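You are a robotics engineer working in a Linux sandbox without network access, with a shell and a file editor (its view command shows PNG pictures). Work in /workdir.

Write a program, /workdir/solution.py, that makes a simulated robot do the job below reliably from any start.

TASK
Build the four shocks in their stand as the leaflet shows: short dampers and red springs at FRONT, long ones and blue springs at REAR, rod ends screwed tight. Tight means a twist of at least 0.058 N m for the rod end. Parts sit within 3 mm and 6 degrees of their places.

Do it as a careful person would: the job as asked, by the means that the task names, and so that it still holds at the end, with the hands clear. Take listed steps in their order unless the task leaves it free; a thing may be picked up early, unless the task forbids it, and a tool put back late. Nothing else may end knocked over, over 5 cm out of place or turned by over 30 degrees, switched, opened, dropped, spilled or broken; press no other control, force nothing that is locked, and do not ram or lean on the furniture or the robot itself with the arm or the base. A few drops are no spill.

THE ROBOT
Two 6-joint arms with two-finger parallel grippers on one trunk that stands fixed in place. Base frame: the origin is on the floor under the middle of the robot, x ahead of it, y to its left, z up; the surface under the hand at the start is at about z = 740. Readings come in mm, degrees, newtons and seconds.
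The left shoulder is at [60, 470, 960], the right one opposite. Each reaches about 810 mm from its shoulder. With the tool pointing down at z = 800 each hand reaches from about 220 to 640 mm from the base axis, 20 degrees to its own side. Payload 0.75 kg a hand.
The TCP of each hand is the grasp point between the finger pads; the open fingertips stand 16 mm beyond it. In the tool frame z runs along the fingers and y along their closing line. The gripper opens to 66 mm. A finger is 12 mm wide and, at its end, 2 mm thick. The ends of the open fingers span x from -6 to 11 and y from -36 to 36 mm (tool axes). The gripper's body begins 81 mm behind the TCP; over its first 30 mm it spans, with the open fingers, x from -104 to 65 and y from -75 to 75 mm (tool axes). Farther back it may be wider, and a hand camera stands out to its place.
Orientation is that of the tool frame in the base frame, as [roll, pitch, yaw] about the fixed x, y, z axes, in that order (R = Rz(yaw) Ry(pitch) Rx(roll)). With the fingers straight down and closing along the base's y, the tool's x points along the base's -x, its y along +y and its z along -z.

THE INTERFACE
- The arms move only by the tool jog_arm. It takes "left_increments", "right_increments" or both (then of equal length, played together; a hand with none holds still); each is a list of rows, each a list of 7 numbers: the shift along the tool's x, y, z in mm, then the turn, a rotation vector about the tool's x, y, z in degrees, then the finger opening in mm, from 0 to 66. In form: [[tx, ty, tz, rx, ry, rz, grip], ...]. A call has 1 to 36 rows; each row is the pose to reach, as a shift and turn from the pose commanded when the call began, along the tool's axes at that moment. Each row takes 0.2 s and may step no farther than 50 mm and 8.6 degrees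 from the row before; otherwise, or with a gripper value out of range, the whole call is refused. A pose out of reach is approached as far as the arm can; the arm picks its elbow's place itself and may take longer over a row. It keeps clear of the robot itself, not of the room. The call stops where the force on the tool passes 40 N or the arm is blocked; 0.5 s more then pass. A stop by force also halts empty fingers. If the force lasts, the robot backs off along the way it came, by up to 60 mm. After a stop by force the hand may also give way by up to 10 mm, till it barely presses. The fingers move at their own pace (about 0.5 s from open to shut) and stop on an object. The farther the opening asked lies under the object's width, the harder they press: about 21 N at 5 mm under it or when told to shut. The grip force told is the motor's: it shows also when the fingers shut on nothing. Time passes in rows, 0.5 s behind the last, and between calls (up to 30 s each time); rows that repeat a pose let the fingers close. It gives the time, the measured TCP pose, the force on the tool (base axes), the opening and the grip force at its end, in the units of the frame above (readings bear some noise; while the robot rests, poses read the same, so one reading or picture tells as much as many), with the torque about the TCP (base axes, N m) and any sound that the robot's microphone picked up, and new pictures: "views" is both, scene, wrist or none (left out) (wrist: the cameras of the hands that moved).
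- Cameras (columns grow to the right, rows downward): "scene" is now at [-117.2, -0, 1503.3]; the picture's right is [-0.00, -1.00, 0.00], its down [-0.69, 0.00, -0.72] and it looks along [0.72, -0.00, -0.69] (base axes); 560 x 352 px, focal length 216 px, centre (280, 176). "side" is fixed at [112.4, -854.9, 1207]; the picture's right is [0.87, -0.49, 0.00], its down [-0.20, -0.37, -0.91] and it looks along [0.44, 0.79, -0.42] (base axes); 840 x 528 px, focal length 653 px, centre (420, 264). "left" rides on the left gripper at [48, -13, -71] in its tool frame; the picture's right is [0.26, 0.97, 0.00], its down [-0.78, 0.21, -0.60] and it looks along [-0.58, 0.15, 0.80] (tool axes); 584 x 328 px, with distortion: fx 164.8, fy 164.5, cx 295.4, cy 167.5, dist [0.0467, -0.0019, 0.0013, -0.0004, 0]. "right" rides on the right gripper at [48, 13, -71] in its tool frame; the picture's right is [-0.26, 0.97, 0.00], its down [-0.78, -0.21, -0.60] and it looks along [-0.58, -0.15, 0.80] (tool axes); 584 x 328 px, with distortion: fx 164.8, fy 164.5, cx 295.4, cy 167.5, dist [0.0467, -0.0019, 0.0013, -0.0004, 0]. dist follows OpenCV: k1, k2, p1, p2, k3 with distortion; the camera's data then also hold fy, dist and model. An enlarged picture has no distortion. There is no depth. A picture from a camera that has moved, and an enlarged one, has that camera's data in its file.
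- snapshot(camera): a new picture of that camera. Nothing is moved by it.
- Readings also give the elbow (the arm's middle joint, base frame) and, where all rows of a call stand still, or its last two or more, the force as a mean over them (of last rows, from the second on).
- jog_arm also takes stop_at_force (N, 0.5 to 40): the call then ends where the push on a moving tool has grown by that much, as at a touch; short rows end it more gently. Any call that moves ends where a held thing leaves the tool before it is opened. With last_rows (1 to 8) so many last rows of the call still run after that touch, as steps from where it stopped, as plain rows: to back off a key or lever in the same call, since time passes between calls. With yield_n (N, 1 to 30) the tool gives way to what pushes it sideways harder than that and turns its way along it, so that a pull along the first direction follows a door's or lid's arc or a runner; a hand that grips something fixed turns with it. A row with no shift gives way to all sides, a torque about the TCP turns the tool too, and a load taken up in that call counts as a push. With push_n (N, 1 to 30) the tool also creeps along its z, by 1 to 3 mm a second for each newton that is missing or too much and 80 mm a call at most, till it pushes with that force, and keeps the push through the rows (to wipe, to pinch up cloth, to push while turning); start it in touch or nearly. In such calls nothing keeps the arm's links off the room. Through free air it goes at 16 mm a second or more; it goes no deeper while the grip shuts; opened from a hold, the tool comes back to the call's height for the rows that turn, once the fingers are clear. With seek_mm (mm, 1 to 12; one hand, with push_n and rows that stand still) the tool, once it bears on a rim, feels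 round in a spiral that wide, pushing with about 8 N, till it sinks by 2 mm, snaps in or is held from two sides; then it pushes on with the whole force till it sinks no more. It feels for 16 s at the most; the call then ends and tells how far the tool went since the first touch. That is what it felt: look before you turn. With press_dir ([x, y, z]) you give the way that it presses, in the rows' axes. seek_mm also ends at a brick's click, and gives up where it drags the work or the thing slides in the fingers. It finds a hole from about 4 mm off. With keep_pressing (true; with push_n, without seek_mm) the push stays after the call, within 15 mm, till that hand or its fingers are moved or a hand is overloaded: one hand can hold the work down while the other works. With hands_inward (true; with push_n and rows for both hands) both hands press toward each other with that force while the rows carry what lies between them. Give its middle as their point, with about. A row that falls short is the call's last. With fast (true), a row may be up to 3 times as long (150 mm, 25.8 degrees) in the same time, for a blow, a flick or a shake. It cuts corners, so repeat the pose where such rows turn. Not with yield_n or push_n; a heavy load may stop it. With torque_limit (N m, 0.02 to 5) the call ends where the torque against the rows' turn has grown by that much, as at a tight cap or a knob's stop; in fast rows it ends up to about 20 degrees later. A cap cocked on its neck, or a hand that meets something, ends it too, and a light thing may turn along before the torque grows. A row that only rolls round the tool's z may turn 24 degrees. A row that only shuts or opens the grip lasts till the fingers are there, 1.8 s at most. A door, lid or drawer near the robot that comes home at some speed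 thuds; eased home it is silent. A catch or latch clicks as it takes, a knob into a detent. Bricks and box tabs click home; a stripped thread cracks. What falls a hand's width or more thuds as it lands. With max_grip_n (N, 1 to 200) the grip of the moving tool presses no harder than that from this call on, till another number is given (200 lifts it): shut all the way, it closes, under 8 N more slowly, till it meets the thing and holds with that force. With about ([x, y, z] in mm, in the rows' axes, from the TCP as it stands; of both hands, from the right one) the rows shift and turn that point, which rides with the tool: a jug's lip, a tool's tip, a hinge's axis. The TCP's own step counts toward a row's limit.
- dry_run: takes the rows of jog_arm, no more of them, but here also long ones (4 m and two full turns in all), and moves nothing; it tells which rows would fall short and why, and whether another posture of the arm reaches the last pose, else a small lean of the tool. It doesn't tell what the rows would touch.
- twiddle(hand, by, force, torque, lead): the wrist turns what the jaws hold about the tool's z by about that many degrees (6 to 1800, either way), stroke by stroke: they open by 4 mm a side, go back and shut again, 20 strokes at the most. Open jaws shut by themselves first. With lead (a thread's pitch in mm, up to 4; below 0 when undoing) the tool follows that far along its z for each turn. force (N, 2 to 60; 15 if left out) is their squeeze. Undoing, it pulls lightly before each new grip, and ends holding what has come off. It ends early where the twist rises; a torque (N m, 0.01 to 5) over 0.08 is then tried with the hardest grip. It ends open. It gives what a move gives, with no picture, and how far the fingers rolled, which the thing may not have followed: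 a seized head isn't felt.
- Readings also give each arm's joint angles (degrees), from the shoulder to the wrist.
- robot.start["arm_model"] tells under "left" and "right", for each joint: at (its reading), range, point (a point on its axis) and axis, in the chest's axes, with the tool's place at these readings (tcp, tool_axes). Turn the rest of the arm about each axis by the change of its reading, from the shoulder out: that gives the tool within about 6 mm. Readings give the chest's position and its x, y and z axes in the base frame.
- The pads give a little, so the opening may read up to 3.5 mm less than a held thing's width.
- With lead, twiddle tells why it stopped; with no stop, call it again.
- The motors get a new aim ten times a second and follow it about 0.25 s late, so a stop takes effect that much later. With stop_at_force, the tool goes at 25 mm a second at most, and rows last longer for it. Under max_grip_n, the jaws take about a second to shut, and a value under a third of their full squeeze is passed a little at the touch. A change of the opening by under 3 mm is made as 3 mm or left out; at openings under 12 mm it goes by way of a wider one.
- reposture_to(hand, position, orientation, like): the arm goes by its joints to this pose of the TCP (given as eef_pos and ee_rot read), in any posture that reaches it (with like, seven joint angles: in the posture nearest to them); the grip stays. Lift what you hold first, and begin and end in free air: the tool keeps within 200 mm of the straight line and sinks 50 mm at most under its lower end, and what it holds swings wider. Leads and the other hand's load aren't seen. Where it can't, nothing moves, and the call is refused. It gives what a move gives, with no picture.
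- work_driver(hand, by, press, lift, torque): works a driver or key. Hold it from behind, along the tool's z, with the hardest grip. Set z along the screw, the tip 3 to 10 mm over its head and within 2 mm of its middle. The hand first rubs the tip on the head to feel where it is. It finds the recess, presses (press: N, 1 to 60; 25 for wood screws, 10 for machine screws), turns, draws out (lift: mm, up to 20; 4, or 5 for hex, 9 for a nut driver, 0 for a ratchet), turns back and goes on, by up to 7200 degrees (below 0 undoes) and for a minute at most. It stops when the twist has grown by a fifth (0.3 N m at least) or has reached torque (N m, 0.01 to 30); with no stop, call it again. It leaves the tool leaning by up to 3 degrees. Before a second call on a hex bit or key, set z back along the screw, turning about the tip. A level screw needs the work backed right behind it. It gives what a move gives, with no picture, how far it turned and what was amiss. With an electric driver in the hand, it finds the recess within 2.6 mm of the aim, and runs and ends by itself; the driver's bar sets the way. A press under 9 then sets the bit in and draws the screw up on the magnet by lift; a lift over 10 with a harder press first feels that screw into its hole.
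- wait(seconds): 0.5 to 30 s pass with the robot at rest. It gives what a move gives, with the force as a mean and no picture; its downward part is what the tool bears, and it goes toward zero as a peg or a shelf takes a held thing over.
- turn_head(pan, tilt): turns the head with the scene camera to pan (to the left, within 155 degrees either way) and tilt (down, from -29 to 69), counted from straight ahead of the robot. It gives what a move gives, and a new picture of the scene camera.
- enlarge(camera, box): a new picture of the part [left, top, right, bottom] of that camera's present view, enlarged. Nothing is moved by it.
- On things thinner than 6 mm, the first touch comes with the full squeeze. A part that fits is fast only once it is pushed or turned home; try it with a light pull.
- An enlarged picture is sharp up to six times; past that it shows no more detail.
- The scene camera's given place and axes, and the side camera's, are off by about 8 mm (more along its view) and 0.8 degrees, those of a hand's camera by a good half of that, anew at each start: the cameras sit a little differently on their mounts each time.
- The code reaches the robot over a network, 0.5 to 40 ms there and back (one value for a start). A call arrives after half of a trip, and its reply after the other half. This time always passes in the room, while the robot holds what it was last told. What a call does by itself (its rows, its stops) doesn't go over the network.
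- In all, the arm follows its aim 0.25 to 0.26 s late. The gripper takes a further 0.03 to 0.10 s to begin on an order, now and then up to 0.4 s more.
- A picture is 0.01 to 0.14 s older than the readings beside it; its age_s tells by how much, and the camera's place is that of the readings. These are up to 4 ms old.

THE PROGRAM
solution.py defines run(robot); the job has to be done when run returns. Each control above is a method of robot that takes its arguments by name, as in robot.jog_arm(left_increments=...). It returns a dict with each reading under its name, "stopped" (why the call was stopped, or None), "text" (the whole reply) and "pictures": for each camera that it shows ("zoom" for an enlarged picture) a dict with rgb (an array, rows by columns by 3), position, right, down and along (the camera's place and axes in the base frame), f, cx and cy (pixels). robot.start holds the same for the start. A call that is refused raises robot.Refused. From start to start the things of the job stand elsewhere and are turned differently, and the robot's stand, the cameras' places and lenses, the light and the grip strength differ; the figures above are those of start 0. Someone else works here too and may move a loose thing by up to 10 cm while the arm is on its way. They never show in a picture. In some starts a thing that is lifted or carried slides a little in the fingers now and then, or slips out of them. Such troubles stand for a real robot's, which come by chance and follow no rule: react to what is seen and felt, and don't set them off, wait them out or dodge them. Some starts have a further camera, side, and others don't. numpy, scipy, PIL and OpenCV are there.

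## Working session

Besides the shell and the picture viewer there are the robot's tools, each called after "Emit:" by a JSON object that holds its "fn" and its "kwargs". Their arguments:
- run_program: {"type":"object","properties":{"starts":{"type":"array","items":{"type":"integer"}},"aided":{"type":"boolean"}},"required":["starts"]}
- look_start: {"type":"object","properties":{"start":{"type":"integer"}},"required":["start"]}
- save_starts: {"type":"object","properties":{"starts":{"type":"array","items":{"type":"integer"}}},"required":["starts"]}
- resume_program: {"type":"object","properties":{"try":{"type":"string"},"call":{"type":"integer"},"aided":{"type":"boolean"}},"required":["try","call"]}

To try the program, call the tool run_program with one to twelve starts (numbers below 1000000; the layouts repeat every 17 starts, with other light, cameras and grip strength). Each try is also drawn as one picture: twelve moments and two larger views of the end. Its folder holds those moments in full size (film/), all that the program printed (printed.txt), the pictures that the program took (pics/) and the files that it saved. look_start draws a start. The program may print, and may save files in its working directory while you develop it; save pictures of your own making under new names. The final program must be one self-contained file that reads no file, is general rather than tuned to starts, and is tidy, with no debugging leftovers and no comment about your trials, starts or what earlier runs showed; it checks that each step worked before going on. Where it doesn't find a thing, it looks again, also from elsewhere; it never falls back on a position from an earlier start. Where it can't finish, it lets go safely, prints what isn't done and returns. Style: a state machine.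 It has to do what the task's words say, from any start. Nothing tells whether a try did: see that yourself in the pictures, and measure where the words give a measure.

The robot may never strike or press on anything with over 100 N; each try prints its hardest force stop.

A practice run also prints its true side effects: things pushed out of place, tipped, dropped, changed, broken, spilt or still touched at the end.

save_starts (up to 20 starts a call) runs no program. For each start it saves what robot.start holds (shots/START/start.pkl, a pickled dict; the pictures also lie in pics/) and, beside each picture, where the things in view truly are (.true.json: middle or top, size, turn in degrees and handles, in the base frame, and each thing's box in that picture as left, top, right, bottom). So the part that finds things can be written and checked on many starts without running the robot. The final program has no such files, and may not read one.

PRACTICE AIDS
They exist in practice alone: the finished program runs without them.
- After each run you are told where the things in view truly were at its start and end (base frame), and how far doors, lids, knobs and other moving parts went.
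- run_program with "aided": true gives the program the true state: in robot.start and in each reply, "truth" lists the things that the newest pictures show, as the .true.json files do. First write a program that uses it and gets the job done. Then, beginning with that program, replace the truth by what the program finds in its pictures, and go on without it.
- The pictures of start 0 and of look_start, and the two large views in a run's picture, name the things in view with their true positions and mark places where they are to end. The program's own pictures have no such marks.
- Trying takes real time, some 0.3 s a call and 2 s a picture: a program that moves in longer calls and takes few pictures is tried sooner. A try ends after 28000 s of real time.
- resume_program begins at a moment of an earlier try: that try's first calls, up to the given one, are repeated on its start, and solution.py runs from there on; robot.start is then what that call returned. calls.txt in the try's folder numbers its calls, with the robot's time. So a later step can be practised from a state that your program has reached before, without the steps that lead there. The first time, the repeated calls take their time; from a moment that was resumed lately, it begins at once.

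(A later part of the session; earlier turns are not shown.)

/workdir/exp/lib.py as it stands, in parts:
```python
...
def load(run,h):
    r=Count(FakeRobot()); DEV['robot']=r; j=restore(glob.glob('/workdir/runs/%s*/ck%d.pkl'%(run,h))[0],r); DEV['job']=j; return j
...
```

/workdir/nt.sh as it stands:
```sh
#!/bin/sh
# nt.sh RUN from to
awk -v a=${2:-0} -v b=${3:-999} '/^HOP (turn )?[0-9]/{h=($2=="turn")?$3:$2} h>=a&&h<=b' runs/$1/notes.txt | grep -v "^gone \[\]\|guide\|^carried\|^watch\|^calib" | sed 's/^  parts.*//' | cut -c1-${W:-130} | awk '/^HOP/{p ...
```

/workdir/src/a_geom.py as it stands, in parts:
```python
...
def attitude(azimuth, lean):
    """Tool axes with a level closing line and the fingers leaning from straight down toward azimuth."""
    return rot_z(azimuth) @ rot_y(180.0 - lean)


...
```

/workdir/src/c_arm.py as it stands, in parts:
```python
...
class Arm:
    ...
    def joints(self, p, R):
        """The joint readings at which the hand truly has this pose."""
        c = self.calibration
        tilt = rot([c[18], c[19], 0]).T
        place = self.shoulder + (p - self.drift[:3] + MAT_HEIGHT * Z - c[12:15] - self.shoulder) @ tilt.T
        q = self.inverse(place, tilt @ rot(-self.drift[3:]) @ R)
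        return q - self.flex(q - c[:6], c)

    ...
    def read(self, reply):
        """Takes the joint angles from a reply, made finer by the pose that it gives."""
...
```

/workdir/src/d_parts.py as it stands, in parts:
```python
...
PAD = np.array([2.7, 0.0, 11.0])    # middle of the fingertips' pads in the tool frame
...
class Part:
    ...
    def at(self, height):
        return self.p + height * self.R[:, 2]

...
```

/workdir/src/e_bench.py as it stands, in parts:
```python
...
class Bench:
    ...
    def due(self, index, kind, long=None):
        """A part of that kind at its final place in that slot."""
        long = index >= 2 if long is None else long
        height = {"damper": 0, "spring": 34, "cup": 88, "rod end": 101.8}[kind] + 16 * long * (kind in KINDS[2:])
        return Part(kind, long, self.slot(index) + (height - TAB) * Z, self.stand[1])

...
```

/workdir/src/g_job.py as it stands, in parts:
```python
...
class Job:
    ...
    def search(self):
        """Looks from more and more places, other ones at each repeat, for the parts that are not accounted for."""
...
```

View /workdir/v/a.png

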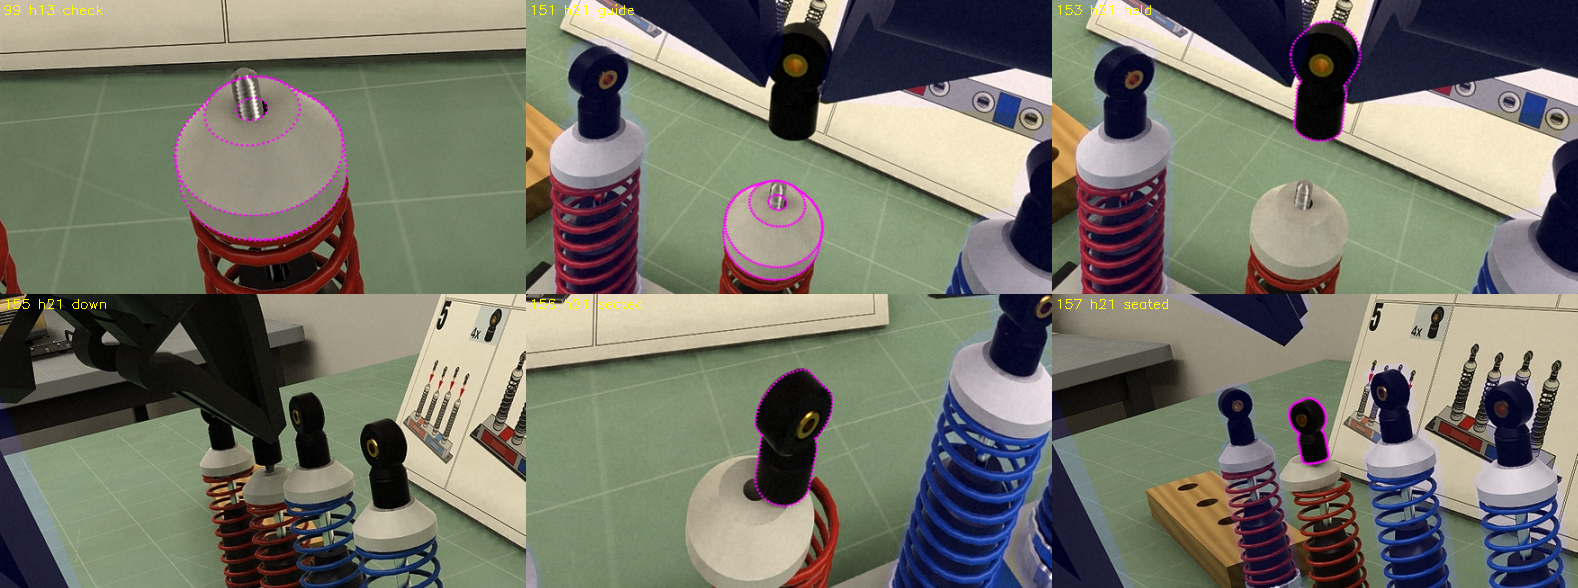

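```bash
cd /workdir; cat > exp/tq1.py <<'EOF'
import glob,re,numpy as np
for f in sorted(glob.glob('/workdir/runs/051_*/notes.txt')+glob.glob('/workdir/runs/037_*/notes.txt')):
    L=open(f).read().split('\n'); hop=''
    for k,l in enumerate(L):
        if l.startswith('HOP'): hop=l
        if l.startswith('screwed'):
            S=L[k+1].strip().split(' | '); T=[[int(x) for x in re.search(r' t([-\d,]+)',s).group(1).split(',')] for s in S]
            if len(S)<10: print(f[14:26],'short',S); continue
            n=len(S); base=np.array([t for s in T[:n-3] for t in s]); ends=np.array([s[-1] for s in T[:19]])
            h=hop.split()
            print(f[14:25].replace('start',''),h[3],h[4].split('>')[1],'n%d'%n,'b%.1f±%.1f'%(base.mean(),base.std()),' | '.join('%d %s %s'%(int(s.split()[0].split('>')[0])-int(s.split()[0].split('>')[1]),s.split()[2][1:],','.join(map(str,t))) for s,t in zip(S[-3:],T[-3:])))
EOF
python3 exp/tq1.py
```

```text
037_12 R 90/25#3 n25 b-0.6±3.1 86 7.0/7.0 -5,-2,3,1,4,3,7 | 65 12.7/12.7 -3,4,6,10,19 | 6 12.5/12.5 15
037_12 L 0/30#0 n25 b-1.2±3.6 85 7.2/7.0 -3,-6,-7,-4,2,10,6 | 80 12.7/12.7 -1,0,3,11,13,22 | 13 7.2/7.0 10,19
037_12 R 90/30#2 n25 b1.1±3.5 86 7.6/7.4 -4,-5,-4,-1,-2,7,-1 | 53 12.7/12.7 0,6,9,15 | 5 12.7/12.7 18
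037_12 L 0/35#1 n26 b-1.7±3.7 85 12.5/12.5 -3,-1,7,8,9,11,20 | 46 7.8/7.8 10,12,4,12,8,7,15 | 19 8.0/7.8 14,11,18
037_3/ R 83/30#3 n25 b-2.1±2.4 86 7.2/7.2 0,-5,-1,-1,1,1,3 | 79 12.7/12.5 5,3,6,7,12,17 | 34 8.4/8.4 11,7,9,7,14
037_3/ L 8/35#0 n25 b-3.6±3.2 86 6.8/6.8 -8,-9,-4,-9,-1,-3,1 | 85 12.5/12.5 -6,3,-2,2,6,13,15 | 6 7.4/7.6 19
037_3/ R 90/40#2 n26 b-2.3±2.9 85 13.5/12.7 -1,2,4,5,10,9,12 | 40 9.1/9.3 6,10,14 | 5 8.2/8.0 15
037_6/ R 83/25#3 n25 b0.4±3.0 86 7.0/6.8 -5,2,-3,2,3,5,8 | 79 12.7/12.7 4,9,11,8,7,18 | 14 7.3/7.0 11,19
037_6/ L 0/25#0 n25 b1.2±3.3 86 6.8/6.8 -4,-8,-7,-4,0,0,7 | 65 12.7/12.7 1,9,7,9,20 | 24 12.7/12.7 12,9,11,16
037_7/ R 90/30#3 n26 b-1.0±3.1 85 12.7/12.7 0,3,7,11,13,12,12 | 26 7.0/7.1 11,16 | 5 6.9/6.9 21
037_start7/n short ['26>1 e1.0 g13.2/12.5 t17 MET', '87>74 e1.1 g6.9/6.9 t11,17 MET']
037_7/ L 8/25#1 n48 b-3.4±2.8 86 7.4/7.3 -5,-3,-2,-3,1,-1,2 | 86 8.3/7.7 -7,0,-4,-11,-3,-1,2 | 86 13.2/7.3 1,0,2,-1,-4,-1,-1
037_7/ L 8/25#1 n13 b-1.9±3.5 86 8.4/8.0 3,7,5,5,7,3,9 | 65 13.2/13.0 7,7,11,11,15 | 6 12.7/12.7 17
037_7/ L 8/25#0 n26 b-2.0±2.8 86 12.5/12.5 2,2,0,8,10,9,10 | 25 7.0/7.0 13,15 | 6 6.9/7.0 17
037_7/ R 90/45#2 n25 b0.7±3.3 86 7.1/7.0 -7,-2,-3,1,-1,-2,7 | 85 12.6/12.6 -1,3,5,7,4,12,16 | 20 7.6/7.6 12,11,15
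037_8/ R 90/35#3 n26 b-3.5±2.8 85 12.6/12.6 2,1,4,8,7,7,15 | 39 7.5/7.5 11,12,13,13,13,14 | 6 7.1/7.1 18
037_start8/n short ['90>49 e0.9 g7.5/7.5 t6,13,14 MET', '53>48 e1.1 g7.1/7.5 t16 MET']
037_8/ R 90/45#2 n26 b-3.0±3.7 86 12.6/12.6 -2,3,4,1,-3,5,-1 | 40 7.5/7.1 3,10,17 | 6 7.1/7.1 15
037_8/ L 0/25#1 n25 b1.4±3.3 86 6.8/6.8 -4,-2,-3,-2,0,1,4 | 12 12.6/12.9 31 | 5 12.9/12.9 34
037_8/ L 8/25#0 n25 b-0.1±2.5 86 6.8/6.8 -8,-5,-1,-4,2,-1,4 | 65 12.6/12.6 5,5,8,13,15 | 18 12.6/12.6 13,12,19
037_9/ R 90/35#3 n26 b-4.4±2.6 85 12.5/12.5 -1,3,8,7,4,3,9 | 39 7.7/7.5 12,12,20 | 6 6.9/7.0 15
037_9/ R 90/45#2 n26 b-3.0±4.3 86 12.6/12.6 0,5,0,8,6,5,4 | 13 7.2/7.0 15 | 18 7.3/7.3 8,6,14
037_9/ L 0/25#1 n25 b2.2±3.4 87 7.0/6.9 -8,-3,-1,-1,2,1,3 | 85 12.5/12.5 1,6,8,10,10,14,20 | 6 7.5/7.4 15
037_9/ L 8/20#0 n25 b2.1±3.8 86 7.0/7.0 1,0,-4,0,0,11,6 | 66 12.6/12.6 6,11,13,13,16 | 5 12.6/12.6 20
051_37 R 83/30#3 n25 b-0.6±2.6 86 7.0/7.0 -2,2,2,0,1,4,1 | 66 12.8/12.8 5,6,12,12,19 | 11 12.8/12.8 9,21
051_37 L 8/35#0 n29 b0.8±6.1 76 14.4/7.0 6,13,14,6,-17,-19,-24,-15,0,2,21 | 62 13.4/7.0 -4,4,-7,-18,-13,-8,2,14,16 | 6 7.0/7.4 16
051_37 R 90/40#2 n26 b-3.3±4.2 86 12.8/12.8 3,0,7,1,-1,9,6 | 39 7.0/7.0 11,5,14 | 13 7.0/7.0 13,15
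051_37 L 0/45#1 n26 b0.0±5.4 79 13.4/13.4 -1,0,1,3,7,16 | 68 7.4/7.4 10,6,13,8,9,13,11,13,12,15 | 12 8.0/7.7 13,23
051_40 L 0/20#0 n25 b0.0±2.6 86 7.8/7.8 0,-1,-3,-2,1,3,7 | 85 12.7/12.7 6,5,6,7,12,13,17 | 6 7.6/7.6 17
051_40 R 83/25#3 n25 b1.1±2.8 86 7.4/7.4 -1,-4,-1,4,6,7,6 | 79 12.9/12.9 3,8,11,12,13,19 | 7 7.4/7.4 19
051_40 R 90/35#2 n26 b1.9±3.7 53 12.9/12.7 8,8,6,15 | 37 12.7/12.7 8,9,13,11,13,19 | 6 7.1/6.9 14
051_44 R 83/35#3 n26 b-1.8±3.2 86 12.7/12.7 2,2,6,5,11,8,12 | 12 6.8/6.8 14 | 19 6.8/6.8 11,13,16
051_44 L 8/25#1 n26 b-2.2±3.1 85 12.4/12.4 -2,0,6,7,8,5,13 | 26 6.8/6.8 12,14 | 6 6.8/6.8 17
051_44 L 8/20#0 n25 b-1.0±2.2 86 6.8/6.8 -3,-3,0,-6,-3,2,3 | 86 12.7/12.7 3,6,5,9,10,10,21 | 26 7.1/7.1 14,11,13,23
051_44 L 0/35#2 n26 b-2.4±3.4 85 12.7/12.7 -3,-1,3,6,3,9,9 | 53 7.1/7.1 8,8,9,15 | 5 7.1/7.1 19
051_45 R 83/15#3 n25 b0.9±2.2 86 7.0/6.8 1,-2,6,6,4,12,6 | 53 12.7/12.6 4,8,6,15 | 5 12.5/12.5 15
051_45 R 90/25#2 n25 b-0.6±3.1 86 7.0/7.0 -1,-4,-2,0,-2,2,7 | 52 12.6/12.6 1,4,7,15 | 24 12.5/12.5 11,8,13,15
051_45 L 0/35#0 n26 b-1.7±2.4 86 12.7/12.6 -1,0,4,4,5,7,9 | 78 7.2/7.2 4,10,12,13,14,19 | 13 14.0/13.8 8,15
051_45 R 90/25#1 n25 b0.7±2.8 87 6.8/6.8 -3,0,3,-3,3,5,5 | 52 12.7/12.6 8,6,11,17 | 5 12.5/12.5 15
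051_47 R 83/25#3 n26 b0.7±2.8 85 12.6/12.6 1,8,11,10,13,13,12 | 13 6.9/6.9 24 | 6 6.9/6.9 17
051_47 R 90/35#2 n26 b-0.3±3.3 86 12.8/12.6 1,3,7,5,3,6,13 | 12 7.1/6.9 18 | 13 7.1/7.1 12,19
051_47 L 0/25#0 n25 b-0.6±2.7 86 6.9/6.9 -4,0,-2,0,2,1,3 | 79 12.6/12.6 4,6,4,9,10,17 | 20 7.1/7.1 12,14,17
051_47 L 0/35#1 n26 b-1.9±2.7 85 12.6/12.6 2,2,0,2,4,7,13 | 26 7.8/7.6 10,14 | 13 8.2/8.2 12,16
051_48 R 83/25#3 n25 b1.2±3.0 86 6.8/6.8 -6,-3,0,1,2,7,7 | 52 12.7/12.7 5,11,12,14 | 6 12.7/12.7 17
051_48 L 8/25#0 n25 b1.2±2.9 86 7.1/7.1 -2,-4,-3,0,-2,3,6 | 66 12.7/12.7 6,9,8,9,16 | 12 12.7/12.7 13,16
051_48 L 0/35#1 n25 b-0.5±3.3 85 8.1/7.8 -1,-5,-3,0,-2,6,7 | 13 12.7/12.7 16 | 12 12.7/12.7 14,16
051_48 R 83/35#2 n26 b-0.1±3.9 79 12.7/12.7 3,5,6,10,5,15 | 48 7.1/7.1 12,11,13,11,13,14,20 | 6 6.8/7.1 23
051_50 R 90/20#3 n25 b0.1±3.0 85 6.8/6.8 -2,0,-3,2,1,-1,2 | 66 12.7/12.7 6,3,9,13,15 | 24 12.7/12.7 13,11,14,16
051_50 R 90/25#2 n25 b1.0±2.5 85 7.1/7.1 -2,-3,-1,-4,-3,1,2 | 86 12.7/12.7 4,7,11,8,12,12,18 | 6 7.4/7.4 15
051_50 L 8/25#0 n26 b-2.3±2.7 86 12.7/12.7 5,6,5,5,6,12,8 | 12 7.1/7.1 16 | 19 7.4/7.4 12,13,16
051_50 L 8/35#1 n26 b-3.0±2.9 86 12.7/12.7 5,4,6,6,5,7,12 | 85 7.8/7.8 5,11,8,9,13,9,15 | 6 13.6/13.9 16
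```

```bash
cd /workdir; cat > solution.py <<'EOF'
import numpy as np
def run(robot):
    T=lambda r:np.array(r['right_wrist_torque'])
    robot.jog_arm(right_increments=[[0,0,0,0,0,8*k,20] for k in range(1,5)])
    for name,f in (('wait.5',lambda:robot.wait(seconds=0.5)),('wait3',lambda:robot.wait(seconds=3)),('still1',lambda:robot.jog_arm(right_increments=[[0]*6+[20]])),('still8',lambda:robot.jog_arm(right_increments=[[0]*6+[20]]*8))):
        R=[f() for _ in range(14)]; X=np.array([T(r) for r in R]); print(name,X.mean(0).round(3),X.std(0).round(3),X[:,2])
    print(R[-1]['text'][:900])
    for s in (1,-1):
        X=np.array([T(robot.jog_arm(right_increments=[[0,0,0,0,0,s*4,20]])) for _ in range(14)]); print(s,X.mean(0).round(3),X.std(0).round(3),X[:,2])
EOF
```

```text
(no output)
```

Emit:
{"fn": "run_program", "kwargs": {"starts": [0]}}

```text
start 0: the program ran to its end; ended at 126 s after 85 calls; force stops 0; side effects: none; picture: runs/052_start0/film.png
truly, at the start (base frame, mm): short damper middle [596.0, 191.0, 801.0], turned -100.0 degrees; red spring middle [484.0, 225.0, 769.0], turned -122.0 degrees; spring cup middle [481.0, -481.0, 747.0], turned -16.0 degrees; short damper middle [597.0, 287.0, 801.0], turned -93.0 degrees; red spring middle [359.0, 242.0, 769.0], turned -51.0 degrees; spring cup middle [553.0, -74.0, 747.0], turned 103.0 degrees; long damper middle [596.0, 239.0, 809.0], turned -86.0 degrees; blue spring middle [400.0, 164.0, 777.0], turned 67.0 degrees; spring cup middle [305.0, -265.0, 747.0], turned -77.0 degrees; long damper middle [595.0, 143.0, 809.0], turned -79.0 degrees; blue spring middle [509.0, 155.0, 777.0], turned 105.0 degrees; spring cup middle [447.0, -57.0, 747.0], turned -5.0 degrees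; rod end middle [545.0, -289.0, 766.0], turned -97.0 degrees; rod end middle [549.0, -331.0, 766.0], turned -87.0 degrees; rod end middle [553.0, -372.0, 766.0], turned -77.0 degrees; rod end middle [579.0, -476.0, 745.0], turned -148.0 degrees
truly, at the end (base frame, mm): short damper middle [596.0, 191.0, 801.0], turned -100.0 degrees; red spring middle [484.0, 225.0, 769.0], turned -122.0 degrees; spring cup middle [481.0, -481.0, 747.0], turned -16.0 degrees; short damper middle [597.0, 287.0, 801.0], turned -93.0 degrees; red spring middle [359.0, 242.0, 769.0], turned -51.0 degrees; spring cup middle [553.0, -74.0, 747.0], turned 103.0 degrees; long damper middle [596.0, 239.0, 809.0], turned -86.0 degrees; blue spring middle [400.0, 164.0, 777.0], turned 67.0 degrees; spring cup middle [305.0, -265.0, 747.0], turned -77.0 degrees; long damper middle [595.0, 143.0, 809.0], turned -79.0 degrees; blue spring middle [509.0, 155.0, 777.0], turned 105.0 degrees; spring cup middle [447.0, -57.0, 747.0], turned -5.0 degrees; rod end middle [545.0, -289.0, 766.0], turned -97.0 degrees; rod end middle [549.0, -331.0, 766.0], turned -87.0 degrees; rod end middle [553.0, -372.0, 766.0], turned -77.0 degrees; rod end middle [579.0, -476.0, 745.0], turned -148.0 degrees
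wait.5 [-0.033  0.122  0.024] [0.051 0.052 0.023] [ 0.05  0.   -0.01  0.01  0.04  0.05  0.    0.    0.01  0.04  0.02  0.05
  0.01  0.06]
wait3 [0.006 0.023 0.016] [0.024 0.023 0.021] [ 0.02  0.06  0.02 -0.01  0.04  0.01  0.02  0.01 -0.01 -0.02  0.03  0.
  0.01  0.04]
still1 [-0.005  0.016  0.021] [0.016 0.018 0.015] [0.03 0.   0.   0.02 0.   0.02 0.02 0.05 0.02 0.02 0.05 0.01 0.02 0.03]
still8 [ 0.    -0.008  0.022] [0.016 0.016 0.014] [0.06 0.02 0.03 0.01 0.02 0.01 0.01 0.03 0.01 0.02 0.04 0.03 0.01 0.01]
clock: 105.4
left_eef_pos: [320.9, 150.3, 1049.3]
left_ee_rot: [179.6, -0.6, -180.0]
left_contact_force: [0.0, -0.9, -0.3]
left_mean force: [0.13, 0.14, 0.02]
left_wrist_torque: [0.01, 0.03, 0.0]
left_finger_gap: 66.0
left_grip_force: 0.1
left_joint angles: [50.7, 10.9, 0.0, 78.0, 0.2, 91.8, 50.6]
left_elbow: [133.1, 381.0, 1243.1]
right_eef_pos: [336.0, -110.6, 1010.2]
right_ee_rot: [-179.4, 0.1, 148.3]
right_contact_force: [-1.0, 0.9, 0.3]
right_mean force: [0.09, 0.05, 0.01]
right_wrist_torque: [0.02, -0.04, 0.01]
right_finger_gap: 20.3
right_grip_force: 0.1
right_joint angles: [52.5, 19.3, 0.0, 73.2, -0.1, 88.0, 84.2]
right_elbow: [155.3, -347.0, 1223.0]
right joints allow a turn about the tool's z of: [90.0, -260.0]
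chest position: [0.2, -0.1, 960.0]
chest axes: [[1.0, 0.0, 0.0], [0.0, 1.0, 0.0], [0.0, 0.0, 1.0]]
head pan, tilt: [0.0, 43.9]
1 [-0.029  0.034  0.023] [0.123 0.187 0.017] [ 0.01  0.03  0.02  0.02  0.    0.03  0.01  0.03 -0.01  0.03  0.03  0.02
  0.04  0.06]
-1 [-0.035  0.076 -0.022] [0.145 0.159 0.017] [-0.07 -0.02 -0.01 -0.02 -0.02 -0.03  0.   -0.01 -0.03 -0.02 -0.02  0.
 -0.02 -0.04]
```

```bash
cd /workdir; cat > exp/tq2.py <<'EOF'
exec(open('/workdir/exp/lib.py').read())
import re
rows=[]
for run in sorted(glob.glob('/workdir/runs/051_*')):
    tw=pickle.load(open(run+'/log.pkl','rb'))[1]
    if not tw: continue
    L=open(run+'/notes.txt').read().split('\n'); hops=[]
    for l in L:
        if l.startswith('HOP'): hop=l.split()
        if l.startswith('screwed'): hops.append(hop)
    groups=[[]]
    for a,b in zip([tw[0]]+tw,tw):
        if b[0]<a[0]: groups.append([])
        groups[-1].append(b)
    j=load(run[14:],int(hops[0][1]))
    for h,g in zip(hops,groups):
        arm=j.arms[h[3][0]=='L']; slot=int(h[4][-1]); eye=j.bench.due(slot,'rod end').at(18.5); n=g[-1][0]+1
        X=[]
        for s,t,tq,F,gap,az,lean in g:
            q=[arm.joints(eye-attitude(a,lean)@PAD,attitude(a,lean)) for a in (az+6,az)]; d=(q[1]-q[0])[5]
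            X.append((s,t,d,az,lean,gap))
        X=np.array(X); free=X[X[:,0]<22]
        pos,neg=free[free[:,2]>0.3,1],free[free[:,2]<-0.3,1]
        print(run[18:],h[3],h[4].split('>')[1],'pos %d %.1f±%.1f'%(len(pos),100*pos.mean(),100*pos.std()) if len(pos) else '','neg %d %.1f±%.1f'%(len(neg),100*neg.mean(),100*neg.std()) if len(neg) else '','d',X[X[:,0]==20,2].round(),'rim/face %.1f %.1f'%(100*free[free[:,5]>10,1].mean(),100*free[free[:,5]<10,1].mean()))
EOF
python3 exp/tq2.py 2>&1 | grep -v Warn
```

```text
start37 R 83/30#3 pos 40 -0.6±2.6  d [ 7.  9. 10. 10.  8.  7.  6.] rim/face -1.3 0.4
start37 L 8/35#0 pos 40 -2.2±3.2  d [ 7. 10. 13. 12.  9.  6.  5.] rim/face -2.0 -2.6
start37 R 90/40#2 pos 40 -3.7±4.3  d [ 6.  9. 13. 14. 10.  6.  5.] rim/face -3.7 -3.7
start37 L 0/45#1 pos 40 0.4±5.6  d [ 6. 13. 20. 14.  7.  4.  3.] rim/face 1.6 -1.4
start40 L 0/20#0 pos 40 -0.0±2.6  d [7. 8. 8. 8. 7. 7. 6.] rim/face -0.7 0.8
start40 R 83/25#3 pos 40 1.1±2.7  d [8. 9. 9. 9. 8. 7. 6.] rim/face 1.1 1.1
start40 R 90/35#2 pos 40 2.2±3.4  d [ 7. 10. 12. 12.  9.  7.  6.] rim/face 2.3 2.1
start44 R 83/35#3 pos 40 -1.7±3.2  d [ 8. 11. 12. 11.  8.  6.  5.] rim/face -0.5 -3.3
start44 L 8/25#1 pos 40 -2.0±3.1  d [7. 8. 9. 9. 9. 7. 7.] rim/face -1.2 -3.1
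start44 L 8/20#0 pos 40 -1.0±2.3  d [7. 8. 9. 9. 8. 7. 7.] rim/face -0.6 -1.5
start44 L 0/35#2 pos 40 -2.3±3.4  d [ 7. 10. 12. 12.  9.  7.  6.] rim/face -1.6 -3.1
start45 R 83/15#3 pos 40 1.0±2.2  d [7. 7. 7. 7. 7. 7. 7.] rim/face 0.9 1.1
start45 R 90/25#2 pos 40 -0.6±3.1  d [7. 8. 9. 9. 8. 7. 7.] rim/face -0.5 -0.7
start45 L 0/35#0 pos 40 -1.8±2.4  d [ 7. 10. 13. 12.  9.  6.  5.] rim/face -1.6 -2.1
start45 R 90/25#1 pos 40 0.7±2.8  d [7. 8. 9. 9. 8. 7. 6.] rim/face 1.0 0.3
start47 R 83/25#3 pos 40 0.9±2.7  d [8. 9. 9. 9. 8. 7. 6.] rim/face 1.6 0.0
start47 R 90/35#2 pos 40 -0.5±3.3  d [ 7. 10. 12. 12.  9.  7.  6.] rim/face -0.8 -0.0
start47 L 0/25#0 pos 40 -0.6±2.7  d [8. 9. 9. 9. 8. 7. 6.] rim/face -1.2 0.2
start47 L 0/35#1 pos 40 -1.9±2.7  d [ 7. 10. 12. 12.  9.  6.  5.] rim/face -2.1 -1.5
start48 R 83/25#3 pos 40 1.2±3.0  d [8. 9. 9. 9. 8. 7. 6.] rim/face 2.5 -0.6
start48 L 8/25#0 pos 40 1.3±2.9  d [7. 8. 9. 9. 9. 7. 7.] rim/face 2.7 -0.7
start48 L 0/35#1 pos 40 -0.5±3.2  d [ 7. 10. 13. 12.  9.  6.  5.] rim/face -0.1 -1.0
start48 R 83/35#2 pos 40 -0.1±3.4  d [ 8. 11. 12. 10.  8.  5.  5.] rim/face 0.7 -1.3
start50 R 90/20#3 pos 40 0.1±3.0  d [7. 7. 8. 8. 8. 7. 7.] rim/face 0.0 0.2
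start50 R 90/25#2 pos 40 1.0±2.4  d [7. 8. 9. 8. 8. 7. 6.] rim/face 1.2 0.8
start50 L 8/25#0 pos 40 -2.5±2.7  d [ 7.  8.  9. 10.  9.  7.  7.] rim/face -1.8 -3.4
start50 L 8/35#1 pos 40 -3.0±2.7  d [ 6.  8. 12. 13. 11.  8.  7.] rim/face -2.7 -3.4
```

```bash
cd /workdir; cat > exp/tq3.py <<'EOF'
import glob,re,numpy as np
res=[]
for f in sorted(glob.glob('/workdir/runs/051_*/notes.txt')+glob.glob('/workdir/runs/037_*/notes.txt')):
    L=open(f).read().split('\n'); hop=''
    for k,l in enumerate(L):
        if l.startswith('HOP'): hop=l
        if l.startswith('screwed'):
            S=L[k+1].strip().split(' | '); T=[[int(x) for x in re.search(r' t([-\d,]+)',s).group(1).split(',')] for s in S]
            if len(S)<24 or len(S)>30: continue
            h=hop.split(); lean=int(h[4].split('>')[1].split('/')[1].split('#')[0])
            M=np.array([t for t in T[19:22] if len(t)==7])
            if len(M)==3: res.append((lean,np.sqrt(M.var(0,ddof=1).mean()),np.sqrt((M**2).mean()),M.mean()))
            if lean>=40 or len(S)>26: print(f[14:25],h[3],h[4],' | '.join(s.split()[2][1:]+' '+','.join(map(str,t)) for s,t in zip(S[19:],T[19:])))
res=np.array(res)
for l in (20,25,30,35,40,45): m=res[:,0]==l; print(l,m.sum(),res[m,1:].mean(0).round(1))
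EOF
python3 exp/tq3.py
```

```text
037_start3/ R 45/40>90/40#2 12.5/12.5 -5,-6,-3,1,-1,-2,2 | 7.2/7.0 -4,-1,-3,-4,-3,-2,-1 | 12.5/12.5 0,-3,-1,2,-1,-1,2 | 9.3/9.3 -5,-10,-2,-3,-10,-6,-1 | 13.5/12.7 -1,2,4,5,10,9,12 | 9.1/9.3 6,10,14 | 8.2/8.0 15
037_start7/ R 133/45>90/45#2 12.7/12.5 -2,5,2,-1,3,1,4 | 7.0/7.0 -7,-6,-2,0,4,1,1 | 12.6/12.5 -4,-1,1,2,0,2,7 | 7.1/7.0 -7,-2,-3,1,-1,-2,7 | 12.6/12.6 -1,3,5,7,4,12,16 | 7.6/7.6 12,11,15
037_start8/ R -21/45>90/45#2 12.6/12.6 -6,-6,-5,-1,-2,0,-4 | 7.5/7.1 -12,-6,-3,-7,-4,-4,-3 | 12.6/12.6 -1,-3,3,-5,-3,-4,3 | 7.1/6.8 -10,-8,-2,-2,-7,-4,-4 | 12.6/12.6 -2,3,4,1,-3,5,-1 | 7.5/7.1 3,10,17 | 7.1/7.1 15
037_start9/ R -11/45>90/45#2 12.5/12.5 -2,-8,3,2,-2,-5,-7 | 7.5/7.3 -5,-9,-2,-4,-2,0,-1 | 12.5/12.5 -1,-2,-6,1,0,-4,-5 | 6.9/6.9 -12,-8,-5,-3,-5,1,2 | 12.6/12.6 0,5,0,8,6,5,4 | 7.2/7.0 15 | 7.3/7.3 8,6,14
051_start37 L -60/35>8/35#0 12.5/12.5 -2,-6,-3,-2,-1,-3,-5 | 7.0/7.0 -7,-6,-4,-3,-3,-2,-2 | 12.5/12.5 -6,-3,0,-5,-1,-1,-2 | 7.0/7.0 -4,-6,-1,1,1,-3,3 | 12.8/12.8 -1,-1,1,6,4,16 | 8.6/8.3 12,5,10,10,10,16 | 7.4/7.7 14,7,6,8,12,15 | 14.4/7.0 6,13,14,6,-17,-19,-24,-15,0,2,21 | 13.4/7.0 -4,4,-7,-18,-13,-8,2,14,16 | 7.0/7.4 16
051_start37 R 45/40>90/40#2 12.8/12.8 -1,-6,-5,-7,-14,-18,-10 | 7.0/7.0 -1,-6,-2,-2,-6,-6,-7 | 12.8/12.8 -3,1,-1,-5,-2,-4,-5 | 7.0/7.0 1,-3,1,-1,0,-2,-3 | 12.8/12.8 3,0,7,1,-1,9,6 | 7.0/7.0 11,5,14 | 7.0/7.0 13,15
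051_start37 L -30/45>0/45#1 12.8/12.5 -5,0,2,2,2,-7,10 | 7.0/7.0 -10,-9,-6,-6,-8,4,8 | 12.5/12.5 -9,-2,2,4,6,-1,7 | 7.0/7.0 -4,-7,-1,-5,0,2,1 | 13.4/13.4 -1,0,1,3,7,16 | 7.4/7.4 10,6,13,8,9,13,11,13,12,15 | 8.0/7.7 13,23
20 4 [2.6 3.1 0.4]
25 17 [ 2.8  3.1 -0.3]
30 5 [ 2.8  3.6 -1.6]
35 14 [ 2.6  4.1 -2.5]
40 2 [ 3.2  4.8 -3.4]
45 4 [ 3.5  4.6 -1.6]
```

```bash
cd /workdir; grep -h "^HOP.*#.*\|^seated\|^screwed\|^first" runs/051_start48/notes.txt | tail -16 | cut -c1-100; for r in runs/051_*; do grep "^seated" $r/notes.txt | awk '{printf "%s ",$4}'; echo; done;  W=120 ./nt.sh 051_start48 13 17 | cut -c1-700; W=120 ./nt.sh 051_start40 23 30 | cut -c1-700
```

```text
first (1.9,-0.5,-0.3) 12.4
screwed 24 2 
seated 1.0 1.0 (-0.0,-0.2,-0.5) 0.20
HOP 23 e(356,-69) L -60/25>8/25#0 c1 @1329
first (-1.0,-2.2,-0.7) 12.4
screwed 24 2 
seated 0.54 0.55 (1.4,-0.4,-1.6) 0.93
seated 0.95 0.97 (0.0,-0.4,-0.1) 0.31
HOP 26 e(359,-144) L -60/35>0/35#1 c3 @1627
first (-0.1,-1.1,0.0) 12.7
screwed 24 2 
seated 1.0 0.94 (-0.1,-0.1,0.2) 0.97
HOP 29 e(353,141) R 60/35>83/35#2 c2 @1924
first (1.1,-1.5,-0.1) 12.4
screwed 25 2 
seated 1.00 0.91 (0.1,0.2,-0.3) 0.92
(0.1,-0.2,-0.3) (0.1,-0.9,-0.0) (-0.4,0.2,-0.1) (-0.2,-0.4,-0.2) 
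(0.1,-0.0,-0.0) (0.3,-0.0,-0.4) (-0.0,0.2,0.0) 
(0.1,-0.3,-0.3) (-0.2,-0.5,-0.2) (-0.2,-0.2,-0.4) (0.1,-0.4,-0.1) 
(0.2,-0.1,-0.5) (0.1,-0.1,-0.3) (-0.2,-0.6,0.2) (0.1,-0.1,0.0) 
(0.1,-0.2,-0.4) (-0.1,0.2,-0.0) (-0.1,-0.1,-0.2) (-0.1,-0.3,0.3) 
(-0.0,-0.2,-0.5) (1.4,-0.4,-1.6) (0.0,-0.4,-0.1) (-0.1,-0.1,0.2) (0.1,0.2,-0.3) 

(0.2,-0.1,-0.5) (0.1,0.1,-0.3) (-0.2,-0.1,-0.2) (0.1,-0.5,-0.1) 

HOP 13 c(368,30) L -52/20>-37/20#0 c2 @784; sight 0.93 0.99 (-0.1,0.1,0.1) (0,0,-0.5); reach 0.41; grip 23.9; gauge 0.74 0.94 (-1.4,-0.1,-0.2) (0.7,0.1,0); depth 17.9 24:(0.4,-0.5,2.1)(3.0,-1.4,-17.9); check 0.73 0.88 (-0.1,-0.2,-0.2) (-0.1,-0.4,0); 
HOP 14 c(405,-243) R -121/40>15/40#1 c5 @837; sight 0.95 0.98 (0,0.4,0) (0,0,-0.1); reach 0.33; grip 23.2; gauge 0.75 0.92 (1.0,0.1,0.1) (-0.1,0.1,0); depth 15.9 22:(-0.5,0,0.7)(2.0,0.4,-15.9); SOUND 880 heard: thud ['rise', 'move', 'glide', 'send']; check 0.30 0.44 (-1.7,1.6,-1.5) (-4.9,5.2,0); search 2 []; 
HOP 15 c_(321,-225) R 28/-35>40/50(355,140)_ c16 @918; sight 0.86 0.96 (-0.9,-0.7,-3.3) (-23.6,44.1,-0.2); 
HOP 16 c_(320,-225) R 81/-40>135/50(355,-70)_ c19 @922; sight 0.96 0.96 (0.1,0.1,5.8) (160.9,80.6,0); 
HOP 17 c(320,-225) R -110/40>15/40#1 c5 @927; sight 0.86 0.98 (0.3,0.8,-6.0) (83.1,-159.7,0); 

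HOP 23 e_(711,-209) RN 15/40>15/40(726,-183)_ c65 @1686; sight 0.99 0.97 (-0.3,0.8,-0.1) (0,0,0.4); reach 1.2; search 6 []; 
HOP 24 e_(735,-185) RP12 30/50>-90/50(356,-215)_ c70 @1803; sight 1.00 0.95 (3.7,5.4,-0.2) (0,0.0,-158.9); search 4 []; search 4 []; 
```

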